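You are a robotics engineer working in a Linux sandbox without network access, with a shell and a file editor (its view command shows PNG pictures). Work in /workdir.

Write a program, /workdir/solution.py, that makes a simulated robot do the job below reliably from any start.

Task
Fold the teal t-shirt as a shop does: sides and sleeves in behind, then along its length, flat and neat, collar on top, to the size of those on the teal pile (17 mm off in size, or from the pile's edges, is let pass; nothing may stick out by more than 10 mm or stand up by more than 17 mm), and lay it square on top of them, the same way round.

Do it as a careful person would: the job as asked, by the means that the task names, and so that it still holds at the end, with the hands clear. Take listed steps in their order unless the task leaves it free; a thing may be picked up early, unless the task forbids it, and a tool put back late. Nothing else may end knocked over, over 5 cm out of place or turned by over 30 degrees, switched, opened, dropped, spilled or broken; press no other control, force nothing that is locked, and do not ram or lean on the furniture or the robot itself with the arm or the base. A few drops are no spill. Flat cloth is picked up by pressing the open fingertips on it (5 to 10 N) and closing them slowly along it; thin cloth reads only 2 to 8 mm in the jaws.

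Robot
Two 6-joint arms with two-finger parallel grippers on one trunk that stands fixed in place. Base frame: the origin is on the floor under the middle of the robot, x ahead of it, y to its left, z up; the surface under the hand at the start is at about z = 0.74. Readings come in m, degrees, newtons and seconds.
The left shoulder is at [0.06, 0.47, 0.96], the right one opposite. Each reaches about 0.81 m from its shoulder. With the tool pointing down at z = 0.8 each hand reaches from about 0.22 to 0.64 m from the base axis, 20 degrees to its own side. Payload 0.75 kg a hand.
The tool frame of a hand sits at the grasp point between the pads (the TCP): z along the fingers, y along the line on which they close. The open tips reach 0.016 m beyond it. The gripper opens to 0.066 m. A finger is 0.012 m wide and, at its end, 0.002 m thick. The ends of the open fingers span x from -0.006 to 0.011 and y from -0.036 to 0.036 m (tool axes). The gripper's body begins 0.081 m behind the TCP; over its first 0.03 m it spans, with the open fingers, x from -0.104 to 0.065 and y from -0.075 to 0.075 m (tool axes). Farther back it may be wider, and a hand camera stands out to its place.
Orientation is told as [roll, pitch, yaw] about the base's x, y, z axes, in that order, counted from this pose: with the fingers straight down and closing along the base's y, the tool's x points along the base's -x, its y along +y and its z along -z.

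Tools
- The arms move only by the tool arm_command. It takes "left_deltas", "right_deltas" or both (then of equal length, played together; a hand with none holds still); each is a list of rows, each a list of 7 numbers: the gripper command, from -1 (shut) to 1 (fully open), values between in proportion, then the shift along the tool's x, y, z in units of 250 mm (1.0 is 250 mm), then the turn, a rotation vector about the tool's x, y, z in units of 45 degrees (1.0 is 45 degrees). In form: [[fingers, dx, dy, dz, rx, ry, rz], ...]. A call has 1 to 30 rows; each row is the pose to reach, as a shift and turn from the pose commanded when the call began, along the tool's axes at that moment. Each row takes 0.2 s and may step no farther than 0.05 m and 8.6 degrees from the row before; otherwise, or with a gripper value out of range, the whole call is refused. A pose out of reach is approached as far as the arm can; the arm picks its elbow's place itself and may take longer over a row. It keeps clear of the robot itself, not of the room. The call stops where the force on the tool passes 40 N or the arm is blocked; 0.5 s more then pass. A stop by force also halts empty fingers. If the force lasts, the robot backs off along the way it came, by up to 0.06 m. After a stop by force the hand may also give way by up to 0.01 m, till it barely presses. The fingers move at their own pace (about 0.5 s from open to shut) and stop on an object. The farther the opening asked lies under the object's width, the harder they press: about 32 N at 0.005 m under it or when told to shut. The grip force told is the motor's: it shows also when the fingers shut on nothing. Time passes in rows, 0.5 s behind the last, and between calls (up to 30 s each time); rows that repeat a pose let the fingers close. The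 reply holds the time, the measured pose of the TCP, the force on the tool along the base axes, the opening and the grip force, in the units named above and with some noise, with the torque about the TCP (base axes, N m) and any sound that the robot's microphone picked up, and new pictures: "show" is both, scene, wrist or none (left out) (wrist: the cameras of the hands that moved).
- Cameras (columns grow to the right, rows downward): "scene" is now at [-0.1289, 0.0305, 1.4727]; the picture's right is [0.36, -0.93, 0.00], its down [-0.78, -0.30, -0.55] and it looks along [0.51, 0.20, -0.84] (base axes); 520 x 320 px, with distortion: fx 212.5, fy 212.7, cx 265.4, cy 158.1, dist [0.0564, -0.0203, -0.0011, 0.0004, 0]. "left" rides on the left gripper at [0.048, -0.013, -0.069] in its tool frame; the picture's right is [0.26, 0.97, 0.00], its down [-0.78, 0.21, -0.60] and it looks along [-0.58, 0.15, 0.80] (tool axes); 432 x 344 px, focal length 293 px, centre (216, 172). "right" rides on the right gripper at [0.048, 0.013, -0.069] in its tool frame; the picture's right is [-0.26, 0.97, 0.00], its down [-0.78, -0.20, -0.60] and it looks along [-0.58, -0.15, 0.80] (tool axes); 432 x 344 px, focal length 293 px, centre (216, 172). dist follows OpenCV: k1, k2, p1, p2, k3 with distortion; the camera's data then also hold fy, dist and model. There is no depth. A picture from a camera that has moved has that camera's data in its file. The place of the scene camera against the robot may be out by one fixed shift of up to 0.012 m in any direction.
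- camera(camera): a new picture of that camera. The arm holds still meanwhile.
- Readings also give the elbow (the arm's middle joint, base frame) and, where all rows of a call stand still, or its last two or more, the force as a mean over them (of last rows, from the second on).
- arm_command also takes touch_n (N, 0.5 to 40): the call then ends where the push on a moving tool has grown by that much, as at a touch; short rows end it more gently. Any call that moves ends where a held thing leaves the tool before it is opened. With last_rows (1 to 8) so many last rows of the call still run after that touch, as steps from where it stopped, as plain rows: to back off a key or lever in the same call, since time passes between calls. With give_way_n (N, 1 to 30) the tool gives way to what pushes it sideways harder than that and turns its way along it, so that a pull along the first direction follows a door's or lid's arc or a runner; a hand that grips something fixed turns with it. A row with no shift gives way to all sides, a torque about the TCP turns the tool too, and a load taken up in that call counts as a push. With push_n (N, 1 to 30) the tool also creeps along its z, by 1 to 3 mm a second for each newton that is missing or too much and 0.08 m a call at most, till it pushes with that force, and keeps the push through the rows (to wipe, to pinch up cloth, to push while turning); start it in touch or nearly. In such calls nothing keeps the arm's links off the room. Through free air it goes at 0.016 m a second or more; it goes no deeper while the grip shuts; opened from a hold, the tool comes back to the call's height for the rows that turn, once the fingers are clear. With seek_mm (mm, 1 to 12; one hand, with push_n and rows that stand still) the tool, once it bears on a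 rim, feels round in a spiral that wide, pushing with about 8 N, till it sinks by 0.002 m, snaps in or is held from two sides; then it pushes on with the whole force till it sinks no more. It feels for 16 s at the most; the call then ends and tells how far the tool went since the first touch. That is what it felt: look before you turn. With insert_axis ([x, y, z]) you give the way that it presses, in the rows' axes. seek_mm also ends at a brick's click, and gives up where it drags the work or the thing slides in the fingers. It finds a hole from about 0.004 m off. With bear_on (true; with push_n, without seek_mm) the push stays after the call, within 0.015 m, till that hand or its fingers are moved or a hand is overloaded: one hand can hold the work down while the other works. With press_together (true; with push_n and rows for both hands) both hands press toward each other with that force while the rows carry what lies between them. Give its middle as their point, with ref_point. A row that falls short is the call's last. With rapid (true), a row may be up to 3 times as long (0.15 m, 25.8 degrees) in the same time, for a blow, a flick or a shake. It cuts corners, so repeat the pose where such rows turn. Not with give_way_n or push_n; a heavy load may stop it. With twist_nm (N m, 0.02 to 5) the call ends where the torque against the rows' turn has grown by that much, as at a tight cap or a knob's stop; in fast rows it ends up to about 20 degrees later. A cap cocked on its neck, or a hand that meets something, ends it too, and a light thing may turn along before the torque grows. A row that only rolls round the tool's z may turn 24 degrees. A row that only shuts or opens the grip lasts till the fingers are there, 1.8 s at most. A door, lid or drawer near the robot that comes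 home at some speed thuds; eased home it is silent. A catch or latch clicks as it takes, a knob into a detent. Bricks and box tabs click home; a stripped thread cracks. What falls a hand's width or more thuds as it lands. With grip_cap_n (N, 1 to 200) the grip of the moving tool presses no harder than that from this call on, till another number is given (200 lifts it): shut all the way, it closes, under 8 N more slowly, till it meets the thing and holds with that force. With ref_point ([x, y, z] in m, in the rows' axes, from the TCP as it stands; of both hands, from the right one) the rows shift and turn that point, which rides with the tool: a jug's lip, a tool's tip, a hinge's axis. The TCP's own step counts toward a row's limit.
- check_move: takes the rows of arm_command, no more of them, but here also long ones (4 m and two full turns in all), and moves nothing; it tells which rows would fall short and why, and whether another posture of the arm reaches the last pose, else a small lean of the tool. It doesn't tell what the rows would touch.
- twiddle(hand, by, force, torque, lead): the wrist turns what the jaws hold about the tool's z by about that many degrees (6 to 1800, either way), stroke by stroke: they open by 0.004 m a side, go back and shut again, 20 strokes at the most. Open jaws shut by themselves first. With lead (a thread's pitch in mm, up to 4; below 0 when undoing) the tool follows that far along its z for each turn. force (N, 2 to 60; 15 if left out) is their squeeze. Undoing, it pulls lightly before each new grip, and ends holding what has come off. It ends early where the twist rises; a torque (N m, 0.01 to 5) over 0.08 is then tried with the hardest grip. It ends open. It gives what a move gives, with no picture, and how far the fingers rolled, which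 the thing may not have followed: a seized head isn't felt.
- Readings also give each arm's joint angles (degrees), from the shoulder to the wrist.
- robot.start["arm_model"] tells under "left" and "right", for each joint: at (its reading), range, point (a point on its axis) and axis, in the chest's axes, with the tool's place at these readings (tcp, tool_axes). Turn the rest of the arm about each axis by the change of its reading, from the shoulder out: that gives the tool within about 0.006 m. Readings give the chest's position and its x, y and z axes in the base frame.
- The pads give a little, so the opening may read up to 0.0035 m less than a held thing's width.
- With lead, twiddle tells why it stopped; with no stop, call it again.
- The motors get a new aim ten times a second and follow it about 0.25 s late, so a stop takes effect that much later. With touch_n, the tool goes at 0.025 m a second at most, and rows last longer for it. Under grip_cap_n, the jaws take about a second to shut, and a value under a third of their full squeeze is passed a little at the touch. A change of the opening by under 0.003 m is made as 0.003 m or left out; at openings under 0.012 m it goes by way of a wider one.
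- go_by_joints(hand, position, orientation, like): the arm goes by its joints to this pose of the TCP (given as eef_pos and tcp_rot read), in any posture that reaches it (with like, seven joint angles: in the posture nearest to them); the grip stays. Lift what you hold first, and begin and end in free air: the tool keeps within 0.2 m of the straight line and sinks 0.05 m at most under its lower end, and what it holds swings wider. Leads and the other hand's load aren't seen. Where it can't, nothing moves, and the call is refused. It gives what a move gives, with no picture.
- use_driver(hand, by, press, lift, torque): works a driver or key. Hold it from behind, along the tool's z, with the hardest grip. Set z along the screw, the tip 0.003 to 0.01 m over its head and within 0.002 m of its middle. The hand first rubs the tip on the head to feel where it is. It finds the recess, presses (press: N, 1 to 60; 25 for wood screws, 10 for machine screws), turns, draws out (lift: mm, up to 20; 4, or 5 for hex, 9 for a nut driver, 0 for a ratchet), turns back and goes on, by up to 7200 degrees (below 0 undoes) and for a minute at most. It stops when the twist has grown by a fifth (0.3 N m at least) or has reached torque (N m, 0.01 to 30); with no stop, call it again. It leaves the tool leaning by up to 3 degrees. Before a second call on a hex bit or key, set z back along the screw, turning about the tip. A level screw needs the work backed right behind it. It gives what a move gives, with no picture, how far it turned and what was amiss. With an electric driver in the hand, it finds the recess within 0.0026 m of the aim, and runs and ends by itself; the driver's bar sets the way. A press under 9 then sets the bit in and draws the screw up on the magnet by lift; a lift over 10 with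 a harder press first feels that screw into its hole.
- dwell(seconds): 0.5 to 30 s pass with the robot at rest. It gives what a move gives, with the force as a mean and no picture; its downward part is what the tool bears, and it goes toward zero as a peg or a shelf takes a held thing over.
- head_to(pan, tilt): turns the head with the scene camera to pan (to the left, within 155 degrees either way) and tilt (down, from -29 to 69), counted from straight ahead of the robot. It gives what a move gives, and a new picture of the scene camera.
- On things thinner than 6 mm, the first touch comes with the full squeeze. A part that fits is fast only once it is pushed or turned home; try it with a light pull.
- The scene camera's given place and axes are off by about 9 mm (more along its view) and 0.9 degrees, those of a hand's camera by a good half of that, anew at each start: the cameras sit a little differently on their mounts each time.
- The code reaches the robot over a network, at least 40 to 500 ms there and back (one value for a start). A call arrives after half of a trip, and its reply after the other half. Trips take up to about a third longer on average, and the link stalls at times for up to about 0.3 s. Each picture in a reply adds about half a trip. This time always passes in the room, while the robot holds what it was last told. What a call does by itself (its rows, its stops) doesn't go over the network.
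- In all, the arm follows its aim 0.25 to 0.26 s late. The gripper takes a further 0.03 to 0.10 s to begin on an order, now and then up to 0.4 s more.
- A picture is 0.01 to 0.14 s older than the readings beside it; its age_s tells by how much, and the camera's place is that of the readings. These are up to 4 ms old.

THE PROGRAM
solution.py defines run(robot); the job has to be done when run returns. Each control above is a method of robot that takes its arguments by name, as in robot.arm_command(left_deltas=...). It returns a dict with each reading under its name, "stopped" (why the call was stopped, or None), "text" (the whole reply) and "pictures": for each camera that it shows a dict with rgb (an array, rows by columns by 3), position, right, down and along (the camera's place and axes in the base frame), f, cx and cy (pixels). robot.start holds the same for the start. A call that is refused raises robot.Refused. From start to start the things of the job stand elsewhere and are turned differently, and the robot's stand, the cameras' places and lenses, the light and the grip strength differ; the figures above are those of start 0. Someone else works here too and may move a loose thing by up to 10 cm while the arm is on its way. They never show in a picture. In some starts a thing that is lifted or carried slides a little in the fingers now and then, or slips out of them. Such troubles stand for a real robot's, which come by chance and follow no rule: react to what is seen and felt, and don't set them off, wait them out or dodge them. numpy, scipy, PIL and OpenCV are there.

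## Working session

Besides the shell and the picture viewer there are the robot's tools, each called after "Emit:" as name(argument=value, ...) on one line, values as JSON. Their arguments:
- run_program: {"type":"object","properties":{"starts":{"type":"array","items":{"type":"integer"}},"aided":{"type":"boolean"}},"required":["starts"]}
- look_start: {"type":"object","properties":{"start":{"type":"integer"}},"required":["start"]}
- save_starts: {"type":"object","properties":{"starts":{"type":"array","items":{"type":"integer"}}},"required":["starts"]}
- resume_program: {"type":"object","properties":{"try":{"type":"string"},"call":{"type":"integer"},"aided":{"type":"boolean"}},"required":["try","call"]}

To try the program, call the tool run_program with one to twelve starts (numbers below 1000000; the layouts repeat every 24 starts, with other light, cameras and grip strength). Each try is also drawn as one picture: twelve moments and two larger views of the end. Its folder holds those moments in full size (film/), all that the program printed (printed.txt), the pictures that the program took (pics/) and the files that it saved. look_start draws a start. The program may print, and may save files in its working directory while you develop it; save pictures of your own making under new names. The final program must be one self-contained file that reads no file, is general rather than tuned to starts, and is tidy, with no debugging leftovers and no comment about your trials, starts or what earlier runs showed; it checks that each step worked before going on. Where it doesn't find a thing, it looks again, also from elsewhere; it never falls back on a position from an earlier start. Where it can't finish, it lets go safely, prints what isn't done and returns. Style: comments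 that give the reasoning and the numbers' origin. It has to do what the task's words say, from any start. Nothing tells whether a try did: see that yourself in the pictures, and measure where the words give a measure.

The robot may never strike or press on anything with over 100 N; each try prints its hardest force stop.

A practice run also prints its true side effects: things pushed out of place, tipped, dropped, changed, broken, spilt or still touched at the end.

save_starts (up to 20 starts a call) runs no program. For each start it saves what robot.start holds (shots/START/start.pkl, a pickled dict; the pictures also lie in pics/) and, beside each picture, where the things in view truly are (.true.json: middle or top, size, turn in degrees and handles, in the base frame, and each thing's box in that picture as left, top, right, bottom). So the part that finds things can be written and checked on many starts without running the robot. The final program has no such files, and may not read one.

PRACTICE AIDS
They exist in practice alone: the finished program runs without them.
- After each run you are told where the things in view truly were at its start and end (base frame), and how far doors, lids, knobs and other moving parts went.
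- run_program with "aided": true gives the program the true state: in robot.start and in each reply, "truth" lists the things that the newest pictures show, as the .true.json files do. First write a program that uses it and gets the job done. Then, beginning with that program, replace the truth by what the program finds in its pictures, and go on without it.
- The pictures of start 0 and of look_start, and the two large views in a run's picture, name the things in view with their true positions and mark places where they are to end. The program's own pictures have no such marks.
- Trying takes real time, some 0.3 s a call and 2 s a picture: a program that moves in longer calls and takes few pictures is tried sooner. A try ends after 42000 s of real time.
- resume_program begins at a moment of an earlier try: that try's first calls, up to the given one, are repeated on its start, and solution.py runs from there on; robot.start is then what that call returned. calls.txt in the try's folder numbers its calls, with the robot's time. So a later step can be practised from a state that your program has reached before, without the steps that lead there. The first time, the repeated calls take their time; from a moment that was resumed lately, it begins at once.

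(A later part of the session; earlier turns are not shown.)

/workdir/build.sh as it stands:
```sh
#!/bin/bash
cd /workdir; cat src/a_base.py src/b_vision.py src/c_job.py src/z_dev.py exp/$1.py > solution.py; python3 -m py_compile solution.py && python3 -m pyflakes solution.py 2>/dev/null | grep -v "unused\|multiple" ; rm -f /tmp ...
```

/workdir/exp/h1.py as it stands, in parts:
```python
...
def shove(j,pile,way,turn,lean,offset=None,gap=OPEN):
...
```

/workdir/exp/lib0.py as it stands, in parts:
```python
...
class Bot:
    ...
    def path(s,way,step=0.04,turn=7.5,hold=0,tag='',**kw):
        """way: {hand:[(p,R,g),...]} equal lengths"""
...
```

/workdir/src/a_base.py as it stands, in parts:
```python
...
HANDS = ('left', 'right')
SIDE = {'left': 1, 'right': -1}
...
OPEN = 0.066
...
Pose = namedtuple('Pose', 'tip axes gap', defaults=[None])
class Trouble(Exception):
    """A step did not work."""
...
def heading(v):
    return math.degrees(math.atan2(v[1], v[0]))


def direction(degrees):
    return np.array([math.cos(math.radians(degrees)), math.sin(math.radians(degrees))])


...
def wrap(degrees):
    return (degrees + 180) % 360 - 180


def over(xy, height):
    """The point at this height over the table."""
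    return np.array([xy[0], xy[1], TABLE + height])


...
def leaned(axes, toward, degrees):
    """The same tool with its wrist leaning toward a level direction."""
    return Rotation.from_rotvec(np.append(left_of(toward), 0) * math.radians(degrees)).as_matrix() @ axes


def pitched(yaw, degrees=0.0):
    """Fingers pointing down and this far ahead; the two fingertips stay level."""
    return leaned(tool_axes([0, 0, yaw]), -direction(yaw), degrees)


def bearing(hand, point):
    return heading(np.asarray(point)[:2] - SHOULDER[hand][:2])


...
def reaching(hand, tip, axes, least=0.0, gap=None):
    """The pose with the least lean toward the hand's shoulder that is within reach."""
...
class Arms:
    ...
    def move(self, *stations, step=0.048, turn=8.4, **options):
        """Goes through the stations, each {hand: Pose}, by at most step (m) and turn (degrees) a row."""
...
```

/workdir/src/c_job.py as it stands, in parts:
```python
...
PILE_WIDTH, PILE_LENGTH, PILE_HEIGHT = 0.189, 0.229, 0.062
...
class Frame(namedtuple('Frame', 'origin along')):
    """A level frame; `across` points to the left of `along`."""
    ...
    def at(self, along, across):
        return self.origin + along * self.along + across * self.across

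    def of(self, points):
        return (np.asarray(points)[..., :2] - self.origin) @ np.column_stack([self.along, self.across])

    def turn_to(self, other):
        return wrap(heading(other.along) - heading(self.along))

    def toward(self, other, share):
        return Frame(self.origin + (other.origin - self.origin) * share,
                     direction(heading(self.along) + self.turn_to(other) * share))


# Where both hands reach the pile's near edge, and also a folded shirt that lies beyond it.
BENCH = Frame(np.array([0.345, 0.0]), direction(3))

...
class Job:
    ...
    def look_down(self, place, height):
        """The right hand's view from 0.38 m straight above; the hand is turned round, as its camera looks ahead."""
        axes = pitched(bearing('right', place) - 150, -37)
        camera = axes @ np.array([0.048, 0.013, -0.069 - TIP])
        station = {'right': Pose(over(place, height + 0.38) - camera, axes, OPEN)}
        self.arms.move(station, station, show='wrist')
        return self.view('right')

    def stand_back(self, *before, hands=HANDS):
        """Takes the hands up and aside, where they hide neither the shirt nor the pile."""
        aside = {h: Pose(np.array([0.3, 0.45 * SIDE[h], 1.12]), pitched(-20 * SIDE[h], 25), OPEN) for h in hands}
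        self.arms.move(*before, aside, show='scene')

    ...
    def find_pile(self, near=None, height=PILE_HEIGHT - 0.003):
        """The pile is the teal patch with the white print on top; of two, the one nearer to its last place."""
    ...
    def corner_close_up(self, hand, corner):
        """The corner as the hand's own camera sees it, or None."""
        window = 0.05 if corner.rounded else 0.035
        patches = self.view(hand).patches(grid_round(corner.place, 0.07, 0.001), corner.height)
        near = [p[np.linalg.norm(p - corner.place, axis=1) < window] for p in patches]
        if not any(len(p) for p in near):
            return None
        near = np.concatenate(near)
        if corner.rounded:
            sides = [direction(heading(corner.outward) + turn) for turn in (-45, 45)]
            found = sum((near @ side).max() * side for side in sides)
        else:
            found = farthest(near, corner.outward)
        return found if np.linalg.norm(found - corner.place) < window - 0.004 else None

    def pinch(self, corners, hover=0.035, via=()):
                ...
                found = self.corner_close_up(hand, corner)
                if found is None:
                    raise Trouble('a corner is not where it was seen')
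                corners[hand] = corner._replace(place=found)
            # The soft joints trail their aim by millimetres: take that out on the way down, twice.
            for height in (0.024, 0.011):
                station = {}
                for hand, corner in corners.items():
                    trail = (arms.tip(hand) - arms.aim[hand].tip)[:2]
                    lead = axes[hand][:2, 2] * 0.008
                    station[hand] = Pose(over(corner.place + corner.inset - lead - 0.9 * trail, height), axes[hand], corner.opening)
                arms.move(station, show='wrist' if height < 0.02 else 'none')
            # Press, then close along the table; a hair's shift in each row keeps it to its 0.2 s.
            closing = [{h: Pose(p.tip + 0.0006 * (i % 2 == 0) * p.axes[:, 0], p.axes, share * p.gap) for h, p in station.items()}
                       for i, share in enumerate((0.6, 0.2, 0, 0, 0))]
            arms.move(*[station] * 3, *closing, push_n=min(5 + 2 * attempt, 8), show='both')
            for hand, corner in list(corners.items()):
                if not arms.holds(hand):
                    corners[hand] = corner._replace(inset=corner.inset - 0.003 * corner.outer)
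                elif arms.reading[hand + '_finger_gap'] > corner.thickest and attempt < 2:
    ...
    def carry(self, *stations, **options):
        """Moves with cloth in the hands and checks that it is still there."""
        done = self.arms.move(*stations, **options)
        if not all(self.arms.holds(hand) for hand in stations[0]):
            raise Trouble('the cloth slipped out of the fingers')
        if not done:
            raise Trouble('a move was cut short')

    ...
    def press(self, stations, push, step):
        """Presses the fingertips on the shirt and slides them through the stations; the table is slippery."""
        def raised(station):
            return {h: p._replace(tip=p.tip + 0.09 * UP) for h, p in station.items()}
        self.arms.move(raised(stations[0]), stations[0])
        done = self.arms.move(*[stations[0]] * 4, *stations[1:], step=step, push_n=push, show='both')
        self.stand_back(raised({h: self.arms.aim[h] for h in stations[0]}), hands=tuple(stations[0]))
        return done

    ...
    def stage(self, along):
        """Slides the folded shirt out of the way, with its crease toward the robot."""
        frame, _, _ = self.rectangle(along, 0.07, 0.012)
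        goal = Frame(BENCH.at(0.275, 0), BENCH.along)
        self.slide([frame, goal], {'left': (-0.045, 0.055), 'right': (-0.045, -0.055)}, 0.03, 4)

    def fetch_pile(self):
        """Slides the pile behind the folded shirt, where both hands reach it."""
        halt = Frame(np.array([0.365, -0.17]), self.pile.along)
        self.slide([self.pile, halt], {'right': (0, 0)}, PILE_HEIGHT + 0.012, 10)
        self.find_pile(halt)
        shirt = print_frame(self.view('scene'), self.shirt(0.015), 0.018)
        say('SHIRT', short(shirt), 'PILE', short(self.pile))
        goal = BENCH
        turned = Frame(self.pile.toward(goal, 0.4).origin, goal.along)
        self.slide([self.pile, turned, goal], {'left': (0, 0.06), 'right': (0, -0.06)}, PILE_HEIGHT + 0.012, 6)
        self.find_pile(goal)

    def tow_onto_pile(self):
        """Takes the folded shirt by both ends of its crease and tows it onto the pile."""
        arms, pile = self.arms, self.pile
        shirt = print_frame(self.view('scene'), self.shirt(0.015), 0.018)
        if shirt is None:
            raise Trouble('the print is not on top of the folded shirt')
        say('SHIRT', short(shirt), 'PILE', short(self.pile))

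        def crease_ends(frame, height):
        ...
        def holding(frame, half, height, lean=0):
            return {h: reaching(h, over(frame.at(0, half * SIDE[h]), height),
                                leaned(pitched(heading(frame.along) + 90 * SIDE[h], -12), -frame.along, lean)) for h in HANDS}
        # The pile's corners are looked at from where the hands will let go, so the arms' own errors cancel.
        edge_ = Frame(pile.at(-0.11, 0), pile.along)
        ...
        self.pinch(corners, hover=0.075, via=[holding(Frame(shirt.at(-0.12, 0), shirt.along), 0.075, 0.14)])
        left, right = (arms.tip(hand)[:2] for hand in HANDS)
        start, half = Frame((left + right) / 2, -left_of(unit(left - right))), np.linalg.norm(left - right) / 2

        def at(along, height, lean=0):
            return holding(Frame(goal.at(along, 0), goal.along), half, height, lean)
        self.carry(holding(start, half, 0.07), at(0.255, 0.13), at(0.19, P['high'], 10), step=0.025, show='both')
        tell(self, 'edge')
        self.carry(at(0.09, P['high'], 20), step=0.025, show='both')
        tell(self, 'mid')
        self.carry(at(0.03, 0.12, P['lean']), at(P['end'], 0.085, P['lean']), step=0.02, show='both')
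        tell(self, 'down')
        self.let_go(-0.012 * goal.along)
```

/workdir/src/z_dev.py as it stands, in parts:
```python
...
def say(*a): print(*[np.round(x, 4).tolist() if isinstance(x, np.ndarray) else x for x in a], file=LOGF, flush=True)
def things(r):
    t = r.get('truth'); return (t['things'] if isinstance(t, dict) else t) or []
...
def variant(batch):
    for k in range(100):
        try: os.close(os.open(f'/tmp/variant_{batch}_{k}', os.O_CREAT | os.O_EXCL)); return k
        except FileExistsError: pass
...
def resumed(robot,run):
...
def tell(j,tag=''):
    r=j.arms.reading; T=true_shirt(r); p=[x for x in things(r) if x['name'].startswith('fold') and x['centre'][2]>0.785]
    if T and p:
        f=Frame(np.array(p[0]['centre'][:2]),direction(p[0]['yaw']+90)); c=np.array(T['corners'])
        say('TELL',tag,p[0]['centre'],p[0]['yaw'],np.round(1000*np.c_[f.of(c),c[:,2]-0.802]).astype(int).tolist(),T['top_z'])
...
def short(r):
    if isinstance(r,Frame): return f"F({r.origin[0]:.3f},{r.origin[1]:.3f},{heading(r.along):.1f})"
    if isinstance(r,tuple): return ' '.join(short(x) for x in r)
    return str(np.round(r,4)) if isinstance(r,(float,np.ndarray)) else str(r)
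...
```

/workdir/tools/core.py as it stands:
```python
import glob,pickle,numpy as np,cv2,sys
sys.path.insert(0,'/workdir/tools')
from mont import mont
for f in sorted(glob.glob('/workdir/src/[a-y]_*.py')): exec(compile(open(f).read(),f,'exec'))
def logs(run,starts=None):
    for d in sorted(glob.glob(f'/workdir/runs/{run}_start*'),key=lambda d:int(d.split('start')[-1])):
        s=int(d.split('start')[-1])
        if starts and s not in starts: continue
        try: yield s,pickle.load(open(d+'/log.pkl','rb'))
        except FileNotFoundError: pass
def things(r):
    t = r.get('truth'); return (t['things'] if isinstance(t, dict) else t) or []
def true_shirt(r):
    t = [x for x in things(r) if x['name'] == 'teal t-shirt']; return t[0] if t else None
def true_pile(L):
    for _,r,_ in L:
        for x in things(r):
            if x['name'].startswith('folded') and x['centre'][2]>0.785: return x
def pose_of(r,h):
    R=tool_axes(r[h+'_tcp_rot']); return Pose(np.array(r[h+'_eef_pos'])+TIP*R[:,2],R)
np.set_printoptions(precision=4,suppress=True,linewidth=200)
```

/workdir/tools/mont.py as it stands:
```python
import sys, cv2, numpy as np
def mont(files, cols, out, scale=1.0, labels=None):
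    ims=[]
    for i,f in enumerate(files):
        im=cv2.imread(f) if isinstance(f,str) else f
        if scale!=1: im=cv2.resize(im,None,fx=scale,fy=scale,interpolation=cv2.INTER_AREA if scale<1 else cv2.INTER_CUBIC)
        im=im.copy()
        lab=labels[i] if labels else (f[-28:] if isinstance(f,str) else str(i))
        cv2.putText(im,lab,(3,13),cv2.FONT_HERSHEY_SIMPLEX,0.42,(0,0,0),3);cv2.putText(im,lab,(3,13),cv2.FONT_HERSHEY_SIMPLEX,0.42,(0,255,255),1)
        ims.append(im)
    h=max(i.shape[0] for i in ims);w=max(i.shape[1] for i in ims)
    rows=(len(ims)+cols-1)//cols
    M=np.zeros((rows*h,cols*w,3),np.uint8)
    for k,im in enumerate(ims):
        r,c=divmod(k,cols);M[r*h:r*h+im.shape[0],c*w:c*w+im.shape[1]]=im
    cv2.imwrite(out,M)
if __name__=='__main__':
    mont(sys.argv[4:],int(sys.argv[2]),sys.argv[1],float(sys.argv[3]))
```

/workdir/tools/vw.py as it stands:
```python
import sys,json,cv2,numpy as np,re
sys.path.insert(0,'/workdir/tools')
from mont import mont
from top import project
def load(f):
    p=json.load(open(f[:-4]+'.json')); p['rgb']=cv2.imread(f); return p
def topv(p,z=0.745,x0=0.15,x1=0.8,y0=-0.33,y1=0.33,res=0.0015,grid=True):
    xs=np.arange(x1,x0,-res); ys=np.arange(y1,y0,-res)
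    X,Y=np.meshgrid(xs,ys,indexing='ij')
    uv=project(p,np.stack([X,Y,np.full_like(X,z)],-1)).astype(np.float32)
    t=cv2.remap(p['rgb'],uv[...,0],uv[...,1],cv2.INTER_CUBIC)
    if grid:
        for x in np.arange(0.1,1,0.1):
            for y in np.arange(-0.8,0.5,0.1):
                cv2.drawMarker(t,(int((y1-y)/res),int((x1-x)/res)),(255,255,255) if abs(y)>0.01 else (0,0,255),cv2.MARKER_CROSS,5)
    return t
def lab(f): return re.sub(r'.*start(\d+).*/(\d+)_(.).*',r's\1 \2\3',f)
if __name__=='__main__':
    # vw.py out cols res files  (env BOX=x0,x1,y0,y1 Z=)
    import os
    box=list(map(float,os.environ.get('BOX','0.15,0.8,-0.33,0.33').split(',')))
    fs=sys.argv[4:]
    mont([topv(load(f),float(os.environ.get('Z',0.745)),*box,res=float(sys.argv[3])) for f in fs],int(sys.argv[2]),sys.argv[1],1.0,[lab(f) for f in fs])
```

View /workdir/v/a.png

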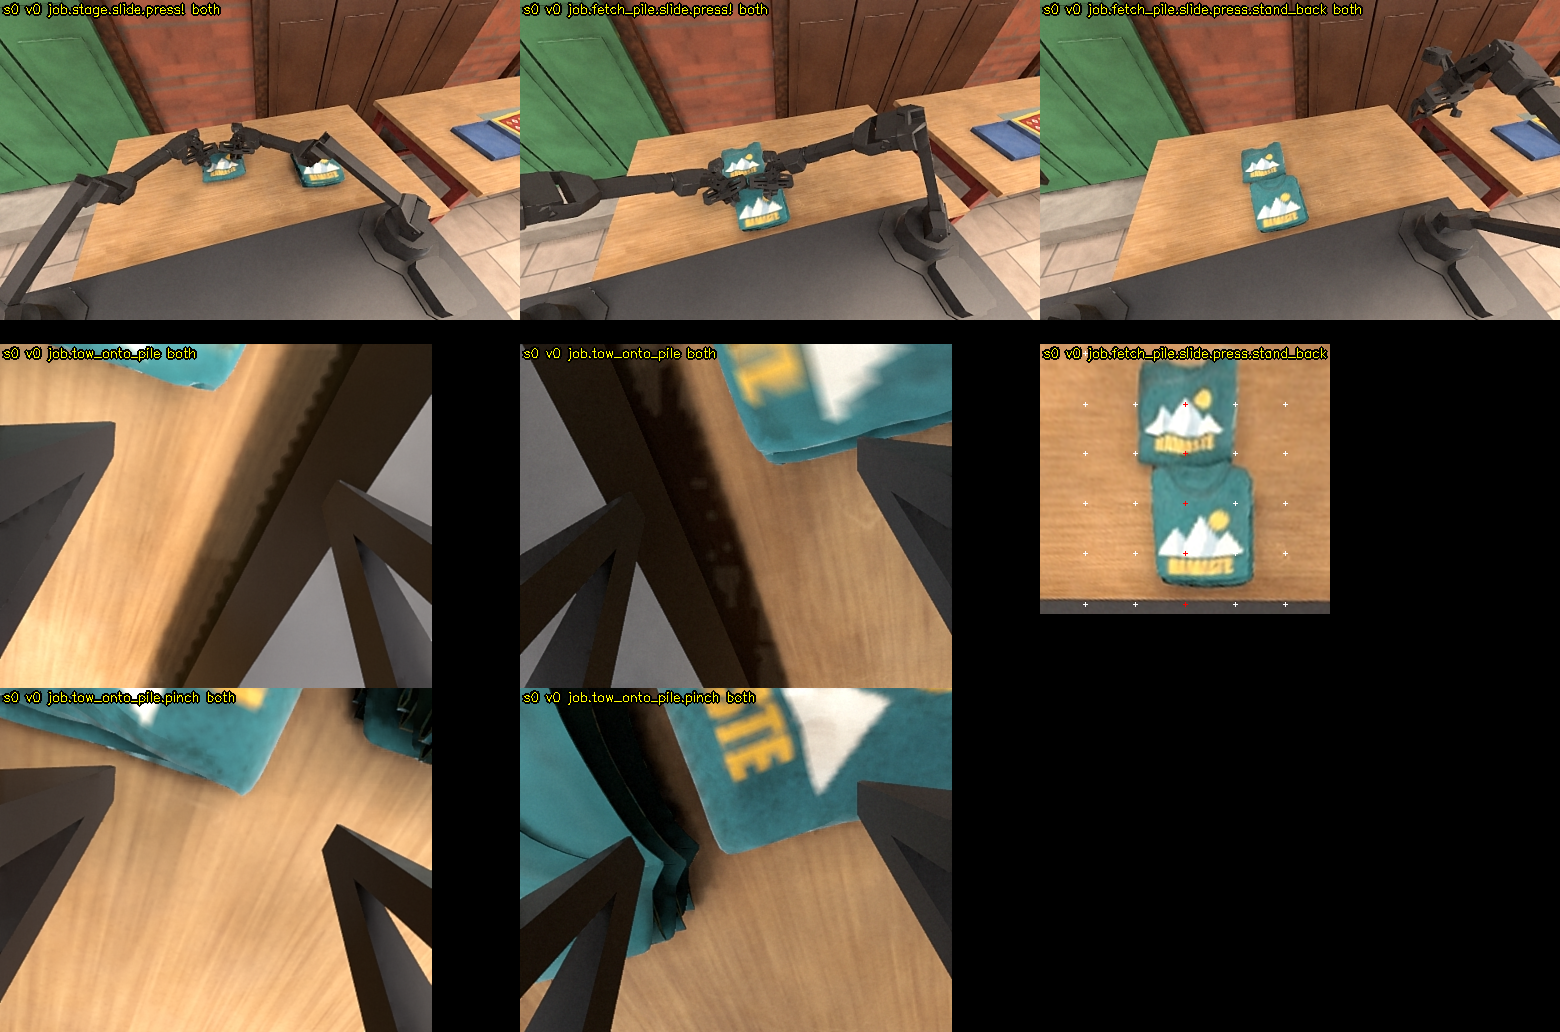

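```bash
cd /workdir; python - <<'E'
import re
s=open('src/c_job.py').read()
s=s.replace("""        near = [p[np.linalg.norm(p - corner.place, axis=1) < window] for p in patches]
""","""        if corner.rounded:
            inside = tuple(corner.place - 0.03 * corner.outward)
            patches = sorted(patches, key=lambda p: cv2.pointPolygonTest(p.astype(np.float32), inside, True))[-1:]
        near = [p[np.linalg.norm(p - corner.place, axis=1) < window] for p in patches]
""")
s=s.replace("*[stations[0]] * 4, *stations[1:], step=step, push_n=push","*[stations[0]] * 9, *stations[1:], stations[-1], step=step, push_n=push")
s=s.replace("""    def tow_onto_pile(self):""","""    def shove(self, goal):
        \"\"\"Pushes the pile's lowest shirt toward goal with both open fingertips against one side.\"\"\"
        pile = self.pile
        way, turn = goal.origin - pile.origin, pile.turn_to(goal)
        middle = pile.toward(goal, 0.5)
        quarter = round(wrap(heading(way) - heading(middle.along)) / 90)
        depth, breadth = (PILE_WIDTH / 2, PILE_LENGTH / 2) if quarter % 2 else (PILE_LENGTH / 2, PILE_WIDTH / 2)
        ahead, aside = Frame(np.zeros(2), direction(heading(middle.along) + 90 * quarter)).of(way)
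        # The push has to go through the pile's middle, or pass it by 0.1 m squared times the way's curvature.
        offset = np.clip(-(depth * aside + 0.01 * math.radians(turn)) / ahead, 0.045 - breadth, breadth - 0.045)

        def pose(hand, share, clear=0.0, height=0.01):
            frame = pile.toward(goal, share)
            frame = Frame(frame.origin, direction(heading(frame.along) + 90 * quarter))
            tip = over(frame.at(-depth - 0.006 - clear, offset), height)
            flipped = abs(wrap(heading(frame.along) - bearing(hand, pile.origin))) > 125
            return reaching(hand, tip, pitched(heading(frame.along) + 180 * flipped, 22 * (1 - 2 * flipped)), gap=OPEN)
        hand = 'left' if pose('right', 0).tip[1] > -0.08 else 'right'
        if not self.arms.move({hand: pose(hand, 0, 0.03, 0.17)}, {hand: pose(hand, 0, 0.03, 0.02)}):
            raise Trouble('the side of the pile is out of reach')
        self.arms.move({hand: pose(hand, 0, 0.02)}, *({hand: pose(hand, share)} for share in (0, 0.25, 0.5, 0.75, 1, 1)),
                       step=0.02, turn=5, show='scene')
        self.stand_back({hand: pose(hand, 1, 0.03, 0.015)}, {hand: pose(hand, 1, 0.04, 0.18)}, hands=(hand,))

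    def tow_onto_pile(self):""")
open('src/c_job.py','w').write(s)
E
cat > exp/h2.py <<'E'
P=dict(bite=0.008,high=0.16,lean=25,end=0.005)
def slabs(j,tag):
    S=sorted([x for x in things(j.arms.reading) if x['name'].startswith('fold')],key=lambda x:-x['centre'][2])
    say('SLABS',tag,[(x['centre'][0],x['centre'][1],x['yaw']+90) for x in S])
def job(robot):
    j,s,t=resumed(robot,'024'); k=variant('h2b'); say('variant',k,s,t); arms=j.arms
    j.find_pile(); home=j.pile
    j.stage(direction(0)); j.fetch_pile(); slabs(j,'fetched')
    j.tow_onto_pile(); tell(j,'laid'); j.look_down(j.pile.origin,0.03); j.stand_back(); slabs(j,'laid')
    for share in (0.45,0.6,1):
        g=j.pile.toward(home,share); j.shove(g); tell(j,'shoved'); slabs(j,'shoved'); j.find_pile(g,0.08); say('goal',short(g),short(j.pile))
    j.look_down(j.pile.origin,0.03)
E
./build.sh h2
```

```text
(no output)
```

Emit:
resume_program(try="024_start0", call=46, aided=true)

```text
start 0: the program ran to its end; ended at 223 s after 17 calls; force stops 0; side effects: tee pile was pushed out of place; souvenir tee is still touched; picture: runs/035_start0/film.png
truly, at the start (base frame, m): teal t-shirt middle [0.423, 0.073, 0.768], its own corners (two of the hem, then the upper outer ends) [[0.37, 0.112, 0.742], [0.367, 0.02, 0.742], [0.386, -0.016, 0.741], [0.41, 0.166, 0.741]], the middle of its top edge [0.51, 0.02, 0.742], 21% lying open; folded teal t-shirt middle [0.45, -0.392, 0.792], turned -94.0 degrees
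truly, at the end (base frame, m): teal t-shirt middle [0.378, -0.028, 0.832], its own corners (two of the hem, then the upper outer ends) [[0.469, 0.03, 0.81], [0.467, -0.06, 0.81], [0.413, -0.008, 0.817], [0.396, 0.021, 0.813]], the middle of its top edge [0.475, -0.019, 0.801], 25% lying open; folded teal t-shirt middle [0.348, -0.021, 0.792], turned -83.0 degrees; folded teal t-shirt middle [0.355, -0.023, 0.771], turned -82.0 degrees; folded teal t-shirt middle [0.36, -0.017, 0.75], turned -85.0 degrees
TROUBLE a move was cut short
```

```bash
cd /workdir; grep -v "shirt \[" runs/035_start0/log.txt | cut -c1-220 | tail -42; python tools/pics.py v/a.png 3 1.0 035 's:carry:0,l:carry:0,r:carry:0,s:carry:1,l:carry:1,r:carry:1,s:carry:2,l:carry:2,r:carry:2'
```

```text
[7] job.fetch_pile.slide.press both t=186.1 real=94  ['left hand out of reach, approached as far as the arm can: row 13 (row 13: the arm is stretched; short by 0.004 m and 0.0 degrees)']
     left tip [0.377, -0.1086, 0.8986] [-16.4, -10.2, 0.2] err [4, 10, 85] F [-1.2, 2.1, -0.3] gap 0.0 !!slack -0.011
     right tip [0.3574, -0.2351, 0.8956] [10.4, -13.1, -1.2] err [-11, 4, 82] F [-1.2, -1.6, 0.3] gap 0.0 
[8] job.fetch_pile.slide.press! both t=191.6 real=104  
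     left tip [0.3499, 0.0213, 0.7963] [-20.2, -11.2, 3.5] err [8, -39, -18] F [1.2, -5.5, 13.1] gap 0.0 !!slack -0.002
     right tip [0.3609, -0.061, 0.7989] [14.4, -10.9, -0.7] err [13, -1, -15] F [-1.7, -6.7, 2.2] gap 0.0 
[9] job.fetch_pile.slide.press.stand_back both t=195.6 real=110  
     left tip [0.3045, 0.4496, 1.1158] [1.8, -21.6, -20.4] err [4, 0, -4] F [0.2, -0.2, -1.5] gap 0.0658 
     right tip [0.2972, -0.4463, 1.11] [1.9, -24.6, 19.6] err [-3, 4, -10] F [-0.4, -0.3, -0.9] gap 0.0658 
SLABS fetched []
SHIRT F(0.633,0.019,5.6) PILE F(0.347,-0.017,7.8)
[10] job.tow_onto_pile both t=200.5 real=114  
     left tip [0.2304, 0.0623, 0.8473] [0.8, 7.6, 98.0] err [2, 20, -18] F [-0.5, 3.0, -0.3] gap 0.0658 
     right tip [0.2478, -0.0985, 0.8677] [0.9, 12.6, -81.1] err [-1, 8, 3] F [1.2, 0.3, 0.9] gap 0.0658 
  > corner_close_up left [0.2212, 0.0567] -> [0.2281 0.0412]
  > corner_close_up right [0.2458, -0.1217] -> [ 0.2497 -0.1166]
[11] job.tow_onto_pile.pinch both t=203.8 real=117  
     left tip [0.5168, 0.0943, 0.8022] [-0.7, 8.8, 95.9] err [-3, 16, -20] F [0.0, -0.5, 0.1] gap 0.0658 
     right tip [0.5302, -0.0482, 0.8255] [2.6, 32.4, -82.3] err [-3, 13, 4] F [0.4, 1.3, 0.1] gap 0.0658 
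  > corner_close_up left [0.5099, 0.0975] -> [0.4955 0.0943]
  > corner_close_up right [0.5276, -0.0817] -> [ 0.514  -0.0855]
[12] job.tow_onto_pile.pinch both t=205.5 real=121  
     left tip [0.5074, 0.0843, 0.7462] [-0.9, 8.7, 95.8] err [0, 22, -18] F [0.0, 0.6, 1.9] gap 0.0455 
     right tip [0.5197, -0.065, 0.7692] [2.6, 32.7, -82.3] err [-4, 16, 5] F [0.9, 0.4, 0.2] gap 0.045 
[13] job.tow_onto_pile.pinch both t=206.6 real=135  
     left tip [0.51, 0.0816, 0.7433] [-1.6, 9.4, 96.2] err [5, 24, -8] F [-3.3, 4.5, 12.8] gap 0.045 
     right tip [0.519, -0.0667, 0.7557] [2.6, 32.8, -82.2] err [-4, 16, 5] F [0.5, 1.2, 1.1] gap 0.045 
[14] job.tow_onto_pile.pinch! both t=215.3 real=292  
     left tip [0.5065, 0.0822, 0.7435] [-1.2, 8.9, 96.1] err [1, 26, -8] F [1.4, 0.0, 5.2] gap 0.0081 
     right tip [0.5231, -0.0629, 0.7495] [3.1, 33.2, -82.5] err [0, 20, -2] F [-1.6, -1.0, 6.1] gap 0.0044 
[15] job.tow_onto_pile.carry both t=218.6 real=341  
     left tip [0.4128, 0.0596, 0.886] [-8.6, 10.2, 95.2] err [-4, -1, -14] F [2.2, -2.3, -0.1] gap 0.0049 
     right tip [0.4338, -0.0833, 0.8829] [8.5, 10.6, -79.6] err [-3, 1, -17] F [2.1, 2.5, -0.6] gap 0.0042 
TELL edge [0.348, -0.021, 0.792] -83.0 [[74, 84, 92], [78, -98, 62], [200, -100, -47], [196, 90, -38]] 0.906
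[16] job.tow_onto_pile.carry both t=220.9 real=372  
     left tip [0.3141, 0.0465, 0.8892] [-19.3, 9.9, 93.4] err [-4, 0, -11] F [1.3, -2.4, -1.2] gap 0.0049 
     right tip [0.3365, -0.098, 0.8886] [19.3, 10.1, -77.8] err [-2, 0, -11] F [1.7, 2.5, -0.2] gap 0.0039 
TELL mid [0.348, -0.021, 0.792] -83.0 [[-25, 84, 94], [-26, -95, 90], [127, -117, -9], [134, 88, -21]] 0.909
[17] job.tow_onto_pile.carry both t=222.8 real=403  ['left hand out of reach, approached as far as the arm can: row 2 (row 2: joint 6 at its end (1 is at the shoulder); short by 0.018 m and 2.0 degrees)']
     left tip [0.2997, 0.0454, 0.8805] [-20.7, 9.8, 92.8] err [66, 10, 55] F [1.0, -3.4, -1.0] gap 0.0049 
     right tip [0.3068, -0.1026, 0.8707] [22.0, 10.0, -77.4] err [53, 7, 46] F [0.7, 2.3, -0.6] gap 0.0039 
TROUBLE a move was cut short
```

View /workdir/v/a.png

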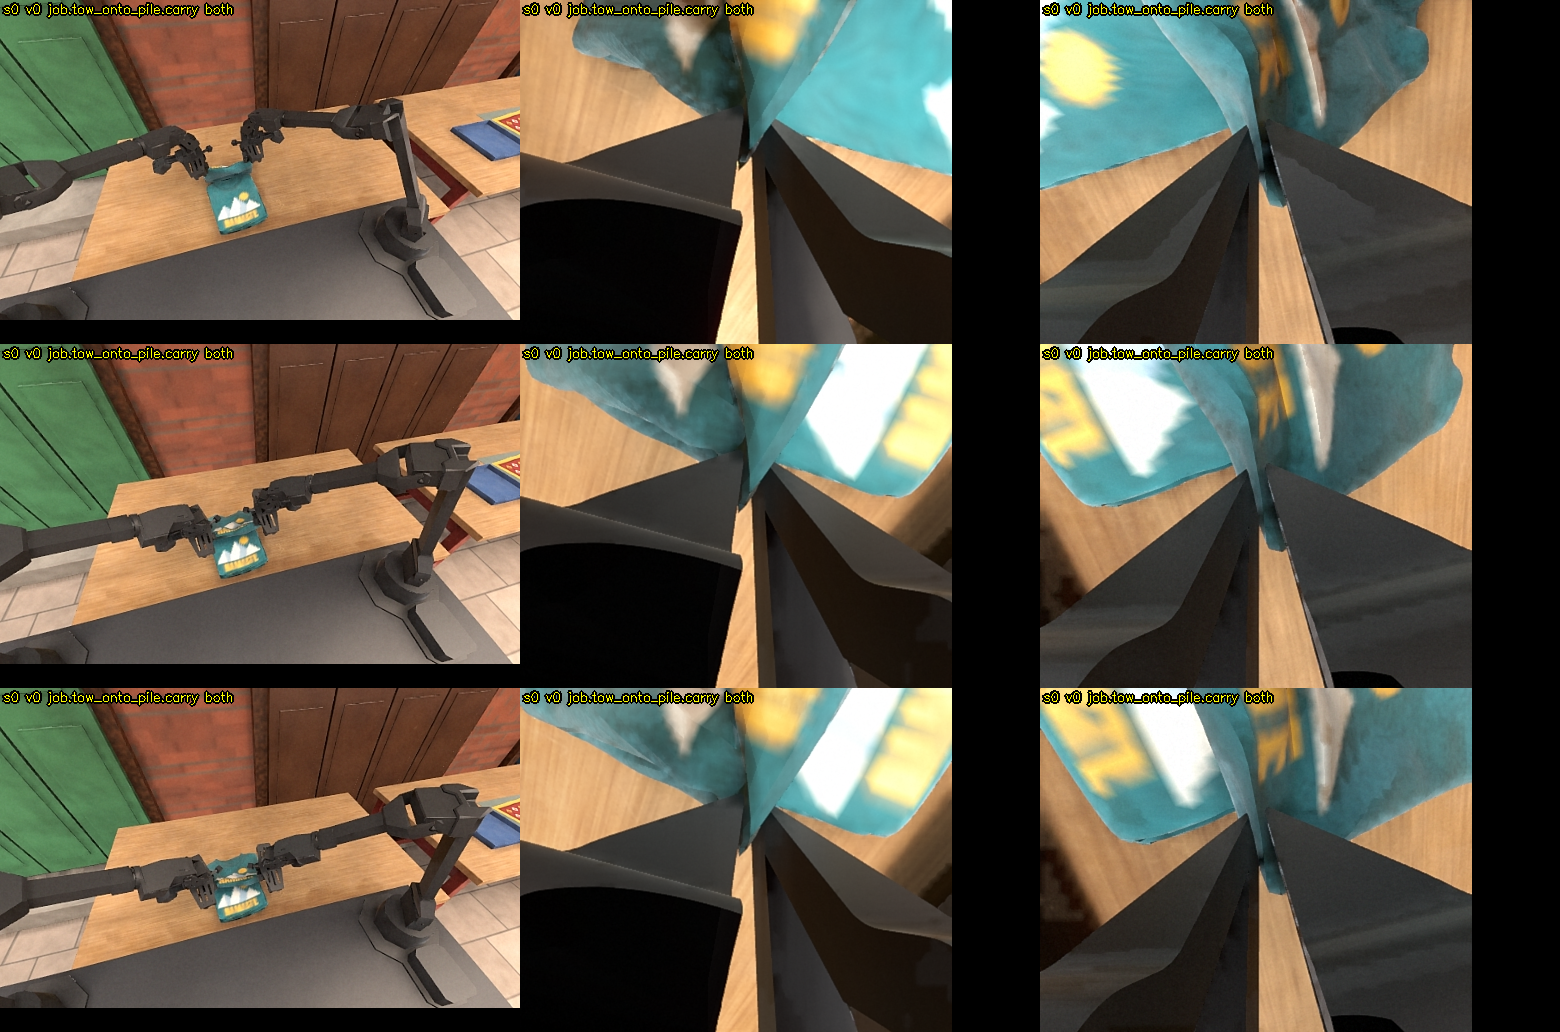

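```bash
cd /workdir; python - <<'E'
import sys; sys.path.insert(0,'tools')
from core import *
L=pickle.load(open('runs/035_start0/log.pkl','rb'))
S=pickle.load(open('shots/0/start.pkl','rb'))
for j in S['arm_model']['left']['joints'] if 'joints' in S['arm_model']['left'] else S['arm_model']['left']: print(j)
for t,r,c in L[10:]: print(t,r['left_joint angles'],r['right_joint angles'])
E
```

```text
at
range
point
axis
slides
tcp
tool_axes
job.tow_onto_pile both [65.9, 20.5, 0.0, 101.6, 3.8, 50.8, 161.7] [59.4, 12.7, 0.0, 109.8, 9.9, 47.6, 134.5]
job.tow_onto_pile.pinch both [37.3, 53.3, 0.0, 51.3, 6.4, 68.9, 131.2] [32.7, 53.8, 0.0, 52.0, 32.3, 60.8, 103.0]
job.tow_onto_pile.pinch both [38.7, 57.8, 0.0, 53.6, 6.3, 61.9, 131.9] [31.7, 54.8, 0.0, 61.7, 36.8, 52.5, 94.6]
job.tow_onto_pile.pinch both [38.8, 58.3, 0.0, 53.5, 6.3, 60.5, 132.4] [31.6, 55.9, 0.0, 62.3, 37.8, 51.3, 93.0]
job.tow_onto_pile.pinch! both [39.0, 58.0, 0.0, 54.0, 6.2, 61.0, 132.4] [31.7, 57.4, 0.0, 60.9, 38.3, 50.5, 93.0]
job.tow_onto_pile.carry both [49.8, 31.0, 0.0, 76.5, -1.4, 59.2, 146.3] [44.4, 30.7, 0.0, 77.6, 4.6, 58.7, 122.8]
job.tow_onto_pile.carry both [65.3, 20.7, 0.0, 94.9, -19.0, 49.6, 170.8] [56.3, 13.2, 0.0, 106.6, -10.0, 39.8, 142.4]
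job.tow_onto_pile.carry both [67.7, 20.5, 0.0, 97.5, -22.1, 47.9, 175.1] [60.9, 11.4, 0.0, 114.3, -18.1, 33.6, 153.5]
```

```bash
cd /workdir; python - <<'E'
s=open('src/c_job.py').read()
s=s.replace("""                    trail = (arms.tip(hand) - arms.aim[hand].tip)[:2]
                    lead = axes[hand][:2, 2] * 0.008
                    station[hand] = Pose(over(corner.place + corner.inset - lead - 0.9 * trail, height), axes[hand], corner.opening)
""","""                    trail = arms.tip(hand) - arms.aim[hand].tip
                    lead = axes[hand][:2, 2] * 0.008
                    station[hand] = Pose(over(corner.place + corner.inset - lead, height) - 0.9 * trail, axes[hand], corner.opening)
""")
s=s.replace("BENCH = Frame(np.array([0.345, 0.0]), direction(3))","BENCH = Frame(np.array([0.345, 0.0]), direction(0))")
s=s.replace("leaned(pitched(heading(frame.along) + 90 * SIDE[h], -12), -frame.along, lean)) for h in HANDS}\n        # The pile","leaned(pitched(heading(frame.along) + (90 - lean / 2) * SIDE[h], -12), -frame.along, lean)) for h in HANDS}\n        # The pile")
s=s.replace("self.carry(at(0.09, P['high'], 20), step","self.carry(at(0.09, P['high'], 15), step")
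s=s.replace("halt = Frame(np.array([0.365, -0.17]), self.pile.along)","halt = Frame(np.array([0.345, -0.11]), self.pile.along)")
s=s.replace("goal = Frame(BENCH.at(0.275, 0), BENCH.along)","goal = Frame(BENCH.at(0.27, 0), BENCH.along)")
open('src/c_job.py','w').write(s)
E
sed -i 's/lean=25/lean=15/' exp/h2.py; ./build.sh h2
```

```text
(no output)
```

Emit:
resume_program(try="024_start0", call=46, aided=true)

```text
start 0: the program ran to its end; ended at 264 s after 27 calls; force stops 1, the hardest at 63 N; side effects: tee pile was pushed out of place; tee pile is still touched; picture: runs/036_start0/film.png
truly, at the start (base frame, m): teal t-shirt middle [0.423, 0.073, 0.768], its own corners (two of the hem, then the upper outer ends) [[0.37, 0.112, 0.742], [0.367, 0.02, 0.742], [0.386, -0.016, 0.741], [0.41, 0.166, 0.741]], the middle of its top edge [0.51, 0.02, 0.742], 21% lying open; folded teal t-shirt middle [0.45, -0.392, 0.792], turned -94.0 degrees
truly, at the end (base frame, m): teal t-shirt middle [0.374, -0.25, 0.814], its own corners (two of the hem, then the upper outer ends) [[0.463, -0.185, 0.813], [0.469, -0.276, 0.812], [0.405, -0.228, 0.821], [0.394, -0.203, 0.812]], the middle of its top edge [0.48, -0.231, 0.807], 28% lying open; folded teal t-shirt middle [0.388, -0.248, 0.792], turned -83.0 degrees; folded teal t-shirt middle [0.402, -0.241, 0.75], turned -82.0 degrees; folded teal t-shirt middle [0.398, -0.248, 0.771], turned -81.0 degrees
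TROUBLE the side of the pile is out of reach
```

```bash
cd /workdir; grep -v "shirt \[" runs/036_start0/log.txt | cut -c1-220 | tail -75; python tools/pics.py v/a.png 3 1.0 036 'l:carry:2,r:carry:2,r:look_down:0,s:shove right:0,s:shove left:0,s:shove.stand_back:0'
```

```text
[6] job.fetch_pile.slide.press.stand_back right t=183.3 real=89  
     right tip [0.2978, -0.4427, 1.1071] [1.3, -23.3, 20.4] err [-2, 7, -13] F [0.2, 0.3, -1.0] gap 0.0658 
SHIRT F(0.629,0.005,1.2) PILE F(0.353,-0.118,-2.0)
[7] job.fetch_pile.slide.press both t=187.3 real=91  
     left tip [0.3588, -0.0569, 0.8162] [-15.8, -9.8, 0.1] err [4, 1, 2] F [0.5, -0.8, 1.2] gap 0.0 
     right tip [0.3439, -0.1692, 0.8123] [13.2, -11.8, -1.6] err [-7, 9, -2] F [-0.3, -0.1, 1.3] gap 0.0 
[8] job.fetch_pile.slide.press! both t=192.3 real=102  
     left tip [0.351, 0.0343, 0.7968] [-17.6, -11.8, 1.1] err [6, -26, -17] F [1.8, -5.3, 9.5] gap 0.0 
     right tip [0.3369, -0.0553, 0.7987] [14.5, -9.6, -0.4] err [-8, 5, -15] F [-1.8, -3.8, 3.1] gap 0.0 
[9] job.fetch_pile.slide.press.stand_back both t=196.1 real=108  
     left tip [0.3017, 0.4526, 1.1171] [1.4, -22.3, -19.8] err [2, 3, -3] F [-0.3, 0.1, -1.0] gap 0.0658 
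     right tip [0.2988, -0.4475, 1.1087] [1.5, -23.9, 19.2] err [-1, 3, -11] F [-1.2, 0.1, -1.1] gap 0.0658 
SLABS fetched []
SHIRT F(0.629,0.005,1.3) PILE F(0.345,-0.016,0.7)
[10] job.tow_onto_pile both t=200.8 real=112  
     left tip [0.2375, 0.0756, 0.8535] [0.8, 8.9, 91.4] err [4, 18, -12] F [0.8, 1.5, 0.5] gap 0.0658 
     right tip [0.2354, -0.0914, 0.8643] [0.0, 12.0, -88.9] err [0, 1, -1] F [-0.2, -1.9, -0.5] gap 0.0658 
  > corner_close_up left [0.2285, 0.0725] -> [0.2342 0.0562]
  > corner_close_up right [0.2308, -0.1075] -> [ 0.2334 -0.103 ]
[11] job.tow_onto_pile.pinch both t=203.7 real=114  
     left tip [0.5217, 0.0888, 0.8095] [-0.8, 9.9, 91.8] err [1, 16, -12] F [0.2, -1.0, 0.6] gap 0.0658 
     right tip [0.5218, -0.0609, 0.824] [1.8, 16.3, -88.3] err [-2, 6, 2] F [0.9, 0.1, 0.0] gap 0.0658 
  > corner_close_up left [0.5123, 0.0926] -> [0.4992 0.0904]
  > corner_close_up right [0.5163, -0.0874] -> [ 0.5013 -0.0911]
[12] job.tow_onto_pile.pinch both t=205.4 real=118  
     left tip [0.5094, 0.0774, 0.7607] [-1.0, 9.5, 91.7] err [3, 20, -14] F [-0.2, -0.2, 0.3] gap 0.0447 
     right tip [0.5069, -0.0718, 0.7609] [1.7, 16.4, -88.4] err [-4, 7, -1] F [1.6, 1.2, -0.3] gap 0.0447 
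[13] job.tow_onto_pile.pinch both t=206.5 real=128  
     left tip [0.5086, 0.0763, 0.7502] [-1.1, 9.6, 91.9] err [4, 22, -14] F [0.3, -1.5, 1.4] gap 0.0447 
     right tip [0.506, -0.0722, 0.7515] [1.5, 16.3, -88.4] err [-6, 7, -1] F [-2.5, -1.5, 1.7] gap 0.0447 
[14] job.tow_onto_pile.pinch! both t=214.7 real=232  
     left tip [0.5102, 0.0742, 0.7452] [-1.4, 10.0, 92.0] err [5, 20, -19] F [0.3, 1.2, 5.6] gap 0.0091 
     right tip [0.5107, -0.0699, 0.7485] [1.8, 16.6, -88.1] err [-1, 9, -4] F [-2.4, -2.4, 5.7] gap 0.0086 
[15] job.tow_onto_pile.carry both t=218.0 real=275  
     left tip [0.4183, 0.0511, 0.8843] [-8.6, 9.6, 83.7] err [-5, 0, -16] F [1.5, -2.7, -0.3] gap 0.0055 
     right tip [0.424, -0.0933, 0.8851] [8.9, 10.1, -82.2] err [-1, 0, -15] F [2.3, 3.1, 0.1] gap 0.0044 
TELL edge [0.345, -0.021, 0.792] -90.0 [[73, 91, 78], [76, -91, 56], [213, -81, -44], [197, 101, -41]] 0.901
[16] job.tow_onto_pile.carry both t=220.5 real=305  
     left tip [0.3208, 0.0508, 0.8884] [-13.9, 8.3, 80.5] err [-2, 1, -12] F [1.6, -2.9, -0.8] gap 0.0055 
     right tip [0.3246, -0.0943, 0.8888] [14.6, 8.7, -79.1] err [0, 0, -11] F [2.1, 3.0, -0.4] gap 0.0044 
TELL mid [0.342, -0.02, 0.792] -90.0 [[-21, 90, 93], [-16, -95, 83], [150, -92, -7], [128, 101, -2]] 0.906
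[17] job.tow_onto_pile.carry both t=223.4 real=341  
     left tip [0.237, 0.0488, 0.8257] [-15.1, 9.5, 80.4] err [-1, 0, 1] F [1.1, -1.2, 0.7] gap 0.0055 
     right tip [0.2416, -0.0942, 0.8245] [15.6, 9.6, -79.1] err [2, 1, 0] F [0.8, 0.5, 1.2] gap 0.0044 
TELL down [0.342, -0.02, 0.792] -90.0 [[-104, 88, 30], [-98, -96, 18], [87, -99, 20], [77, 105, -2]] 0.845
[18] job.tow_onto_pile.let_go.stand_back both t=228.9 real=369  
     left tip [0.2969, 0.4476, 1.1148] [-0.6, -24.3, -19.8] err [-3, -2, -5] F [-1.1, -0.7, -1.8] gap 0.066 
     right tip [0.2956, -0.4496, 1.1109] [0.7, -24.8, 19.3] err [-4, 0, -9] F [-0.7, 0.4, -2.2] gap 0.066 
[19] job.look_down right t=233.2 real=371  
     right tip [0.3293, -0.0064, 1.0444] [0.1, 36.1, -91.8] err [-3, -4, -9] F [-1.2, -2.5, -0.2] gap 0.066 
[20] job.stand_back both t=237.4 real=375  
     left tip [0.2975, 0.4479, 1.1162] [-0.4, -24.5, -20.0] err [-3, -2, -4] F [-1.0, -0.2, -1.1] gap 0.066 
     right tip [0.2979, -0.4505, 1.1158] [0.2, -25.0, 19.4] err [-2, -1, -4] F [1.1, 0.5, 0.9] gap 0.066 
SLABS laid []
[21] job.shove left t=241.1 real=377  
     left tip [0.3177, 0.1138, 0.7617] [-0.3, -21.8, -89.2] err [-1, 0, 2] F [0.5, -0.9, 0.7] gap 0.066 
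[22] job.shove left t=245.0 real=409  
     left tip [0.3654, -0.0778, 0.7423] [-0.7, -20.7, -90.8] err [-3, 6, -8] F [-1.9, 4.1, 1.8] gap 0.066 
[23] job.shove.stand_back left t=249.6 real=425  
     left tip [0.2978, 0.4476, 1.1127] [-0.6, -23.9, -20.1] err [-2, -2, -7] F [0.7, -0.9, -1.8] gap 0.066 
TELL shoved [0.375, -0.169, 0.792] -92.0 [[-116, 88, 14], [-105, -97, 6], [89, -99, 21], [77, 103, -5]] 0.836
SLABS shoved [(0.375, -0.169, -2.0)]
goal F(0.392,-0.185,-1.1) F(0.376,-0.168,2.2)
[24] job.shove left t=253.9 real=428  
     left tip [0.3446, -0.0375, 0.7582] [-0.1, -21.5, -87.8] err [-1, 1, -2] F [-0.5, -0.7, 1.5] gap 0.066 
[25] job.shove left t=258.1 real=458  ['left hand out of reach, approached as far as the arm can: row 16 (row 16: joint 6 at its end (1 is at the shoulder); short by 0.002 m and 3.0 degrees)']
     left tip [0.3783, -0.1577, 0.7599] [42.2, -60.3, -120.3] err [-18, 43, 10] F [-3.6, 6.0, 13.0] gap 0.066 !!slack -0.033
[26] job.shove.stand_back left t=259.4 real=462  ['left hand out of reach, approached as far as the arm can: row 1 (row 1: joint 6 at its end (1 is at the shoulder); short by 0.004 m and 7.0 degrees)']
     left tip [0.3778, -0.1591, 0.7617] [43.4, -60.9, -121.9] err [78, -609, -358] F [-6.9, 11.0, 18.6] gap 0.066 !!slack -0.037
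TELL shoved [0.388, -0.247, 0.792] -83.0 [[-117, 89, 12], [-105, -96, 6], [88, -98, 21], [77, 103, -4]] 0.835
SLABS shoved [(0.388, -0.247, 7.0), (0.398, -0.247, 9.0), (0.401, -0.24, 8.0)]
goal F(0.420,-0.302,-1.1) F(0.388,-0.247,11.5)
[27] job.shove right t=263.9 real=471 stopped in row 16 (right hand): the force on the tool passed its limit at 63 N (the readings are from after the stop) (hand on the other arm); the commanded pose is now the measured 
     right tip [0.354, -0.1007, 0.8295] [4.7, -18.7, -79.5] err [7, 21, 69] F [0.0, -0.9, 3.3] gap 0.066 
TROUBLE the side of the pile is out of reach
```

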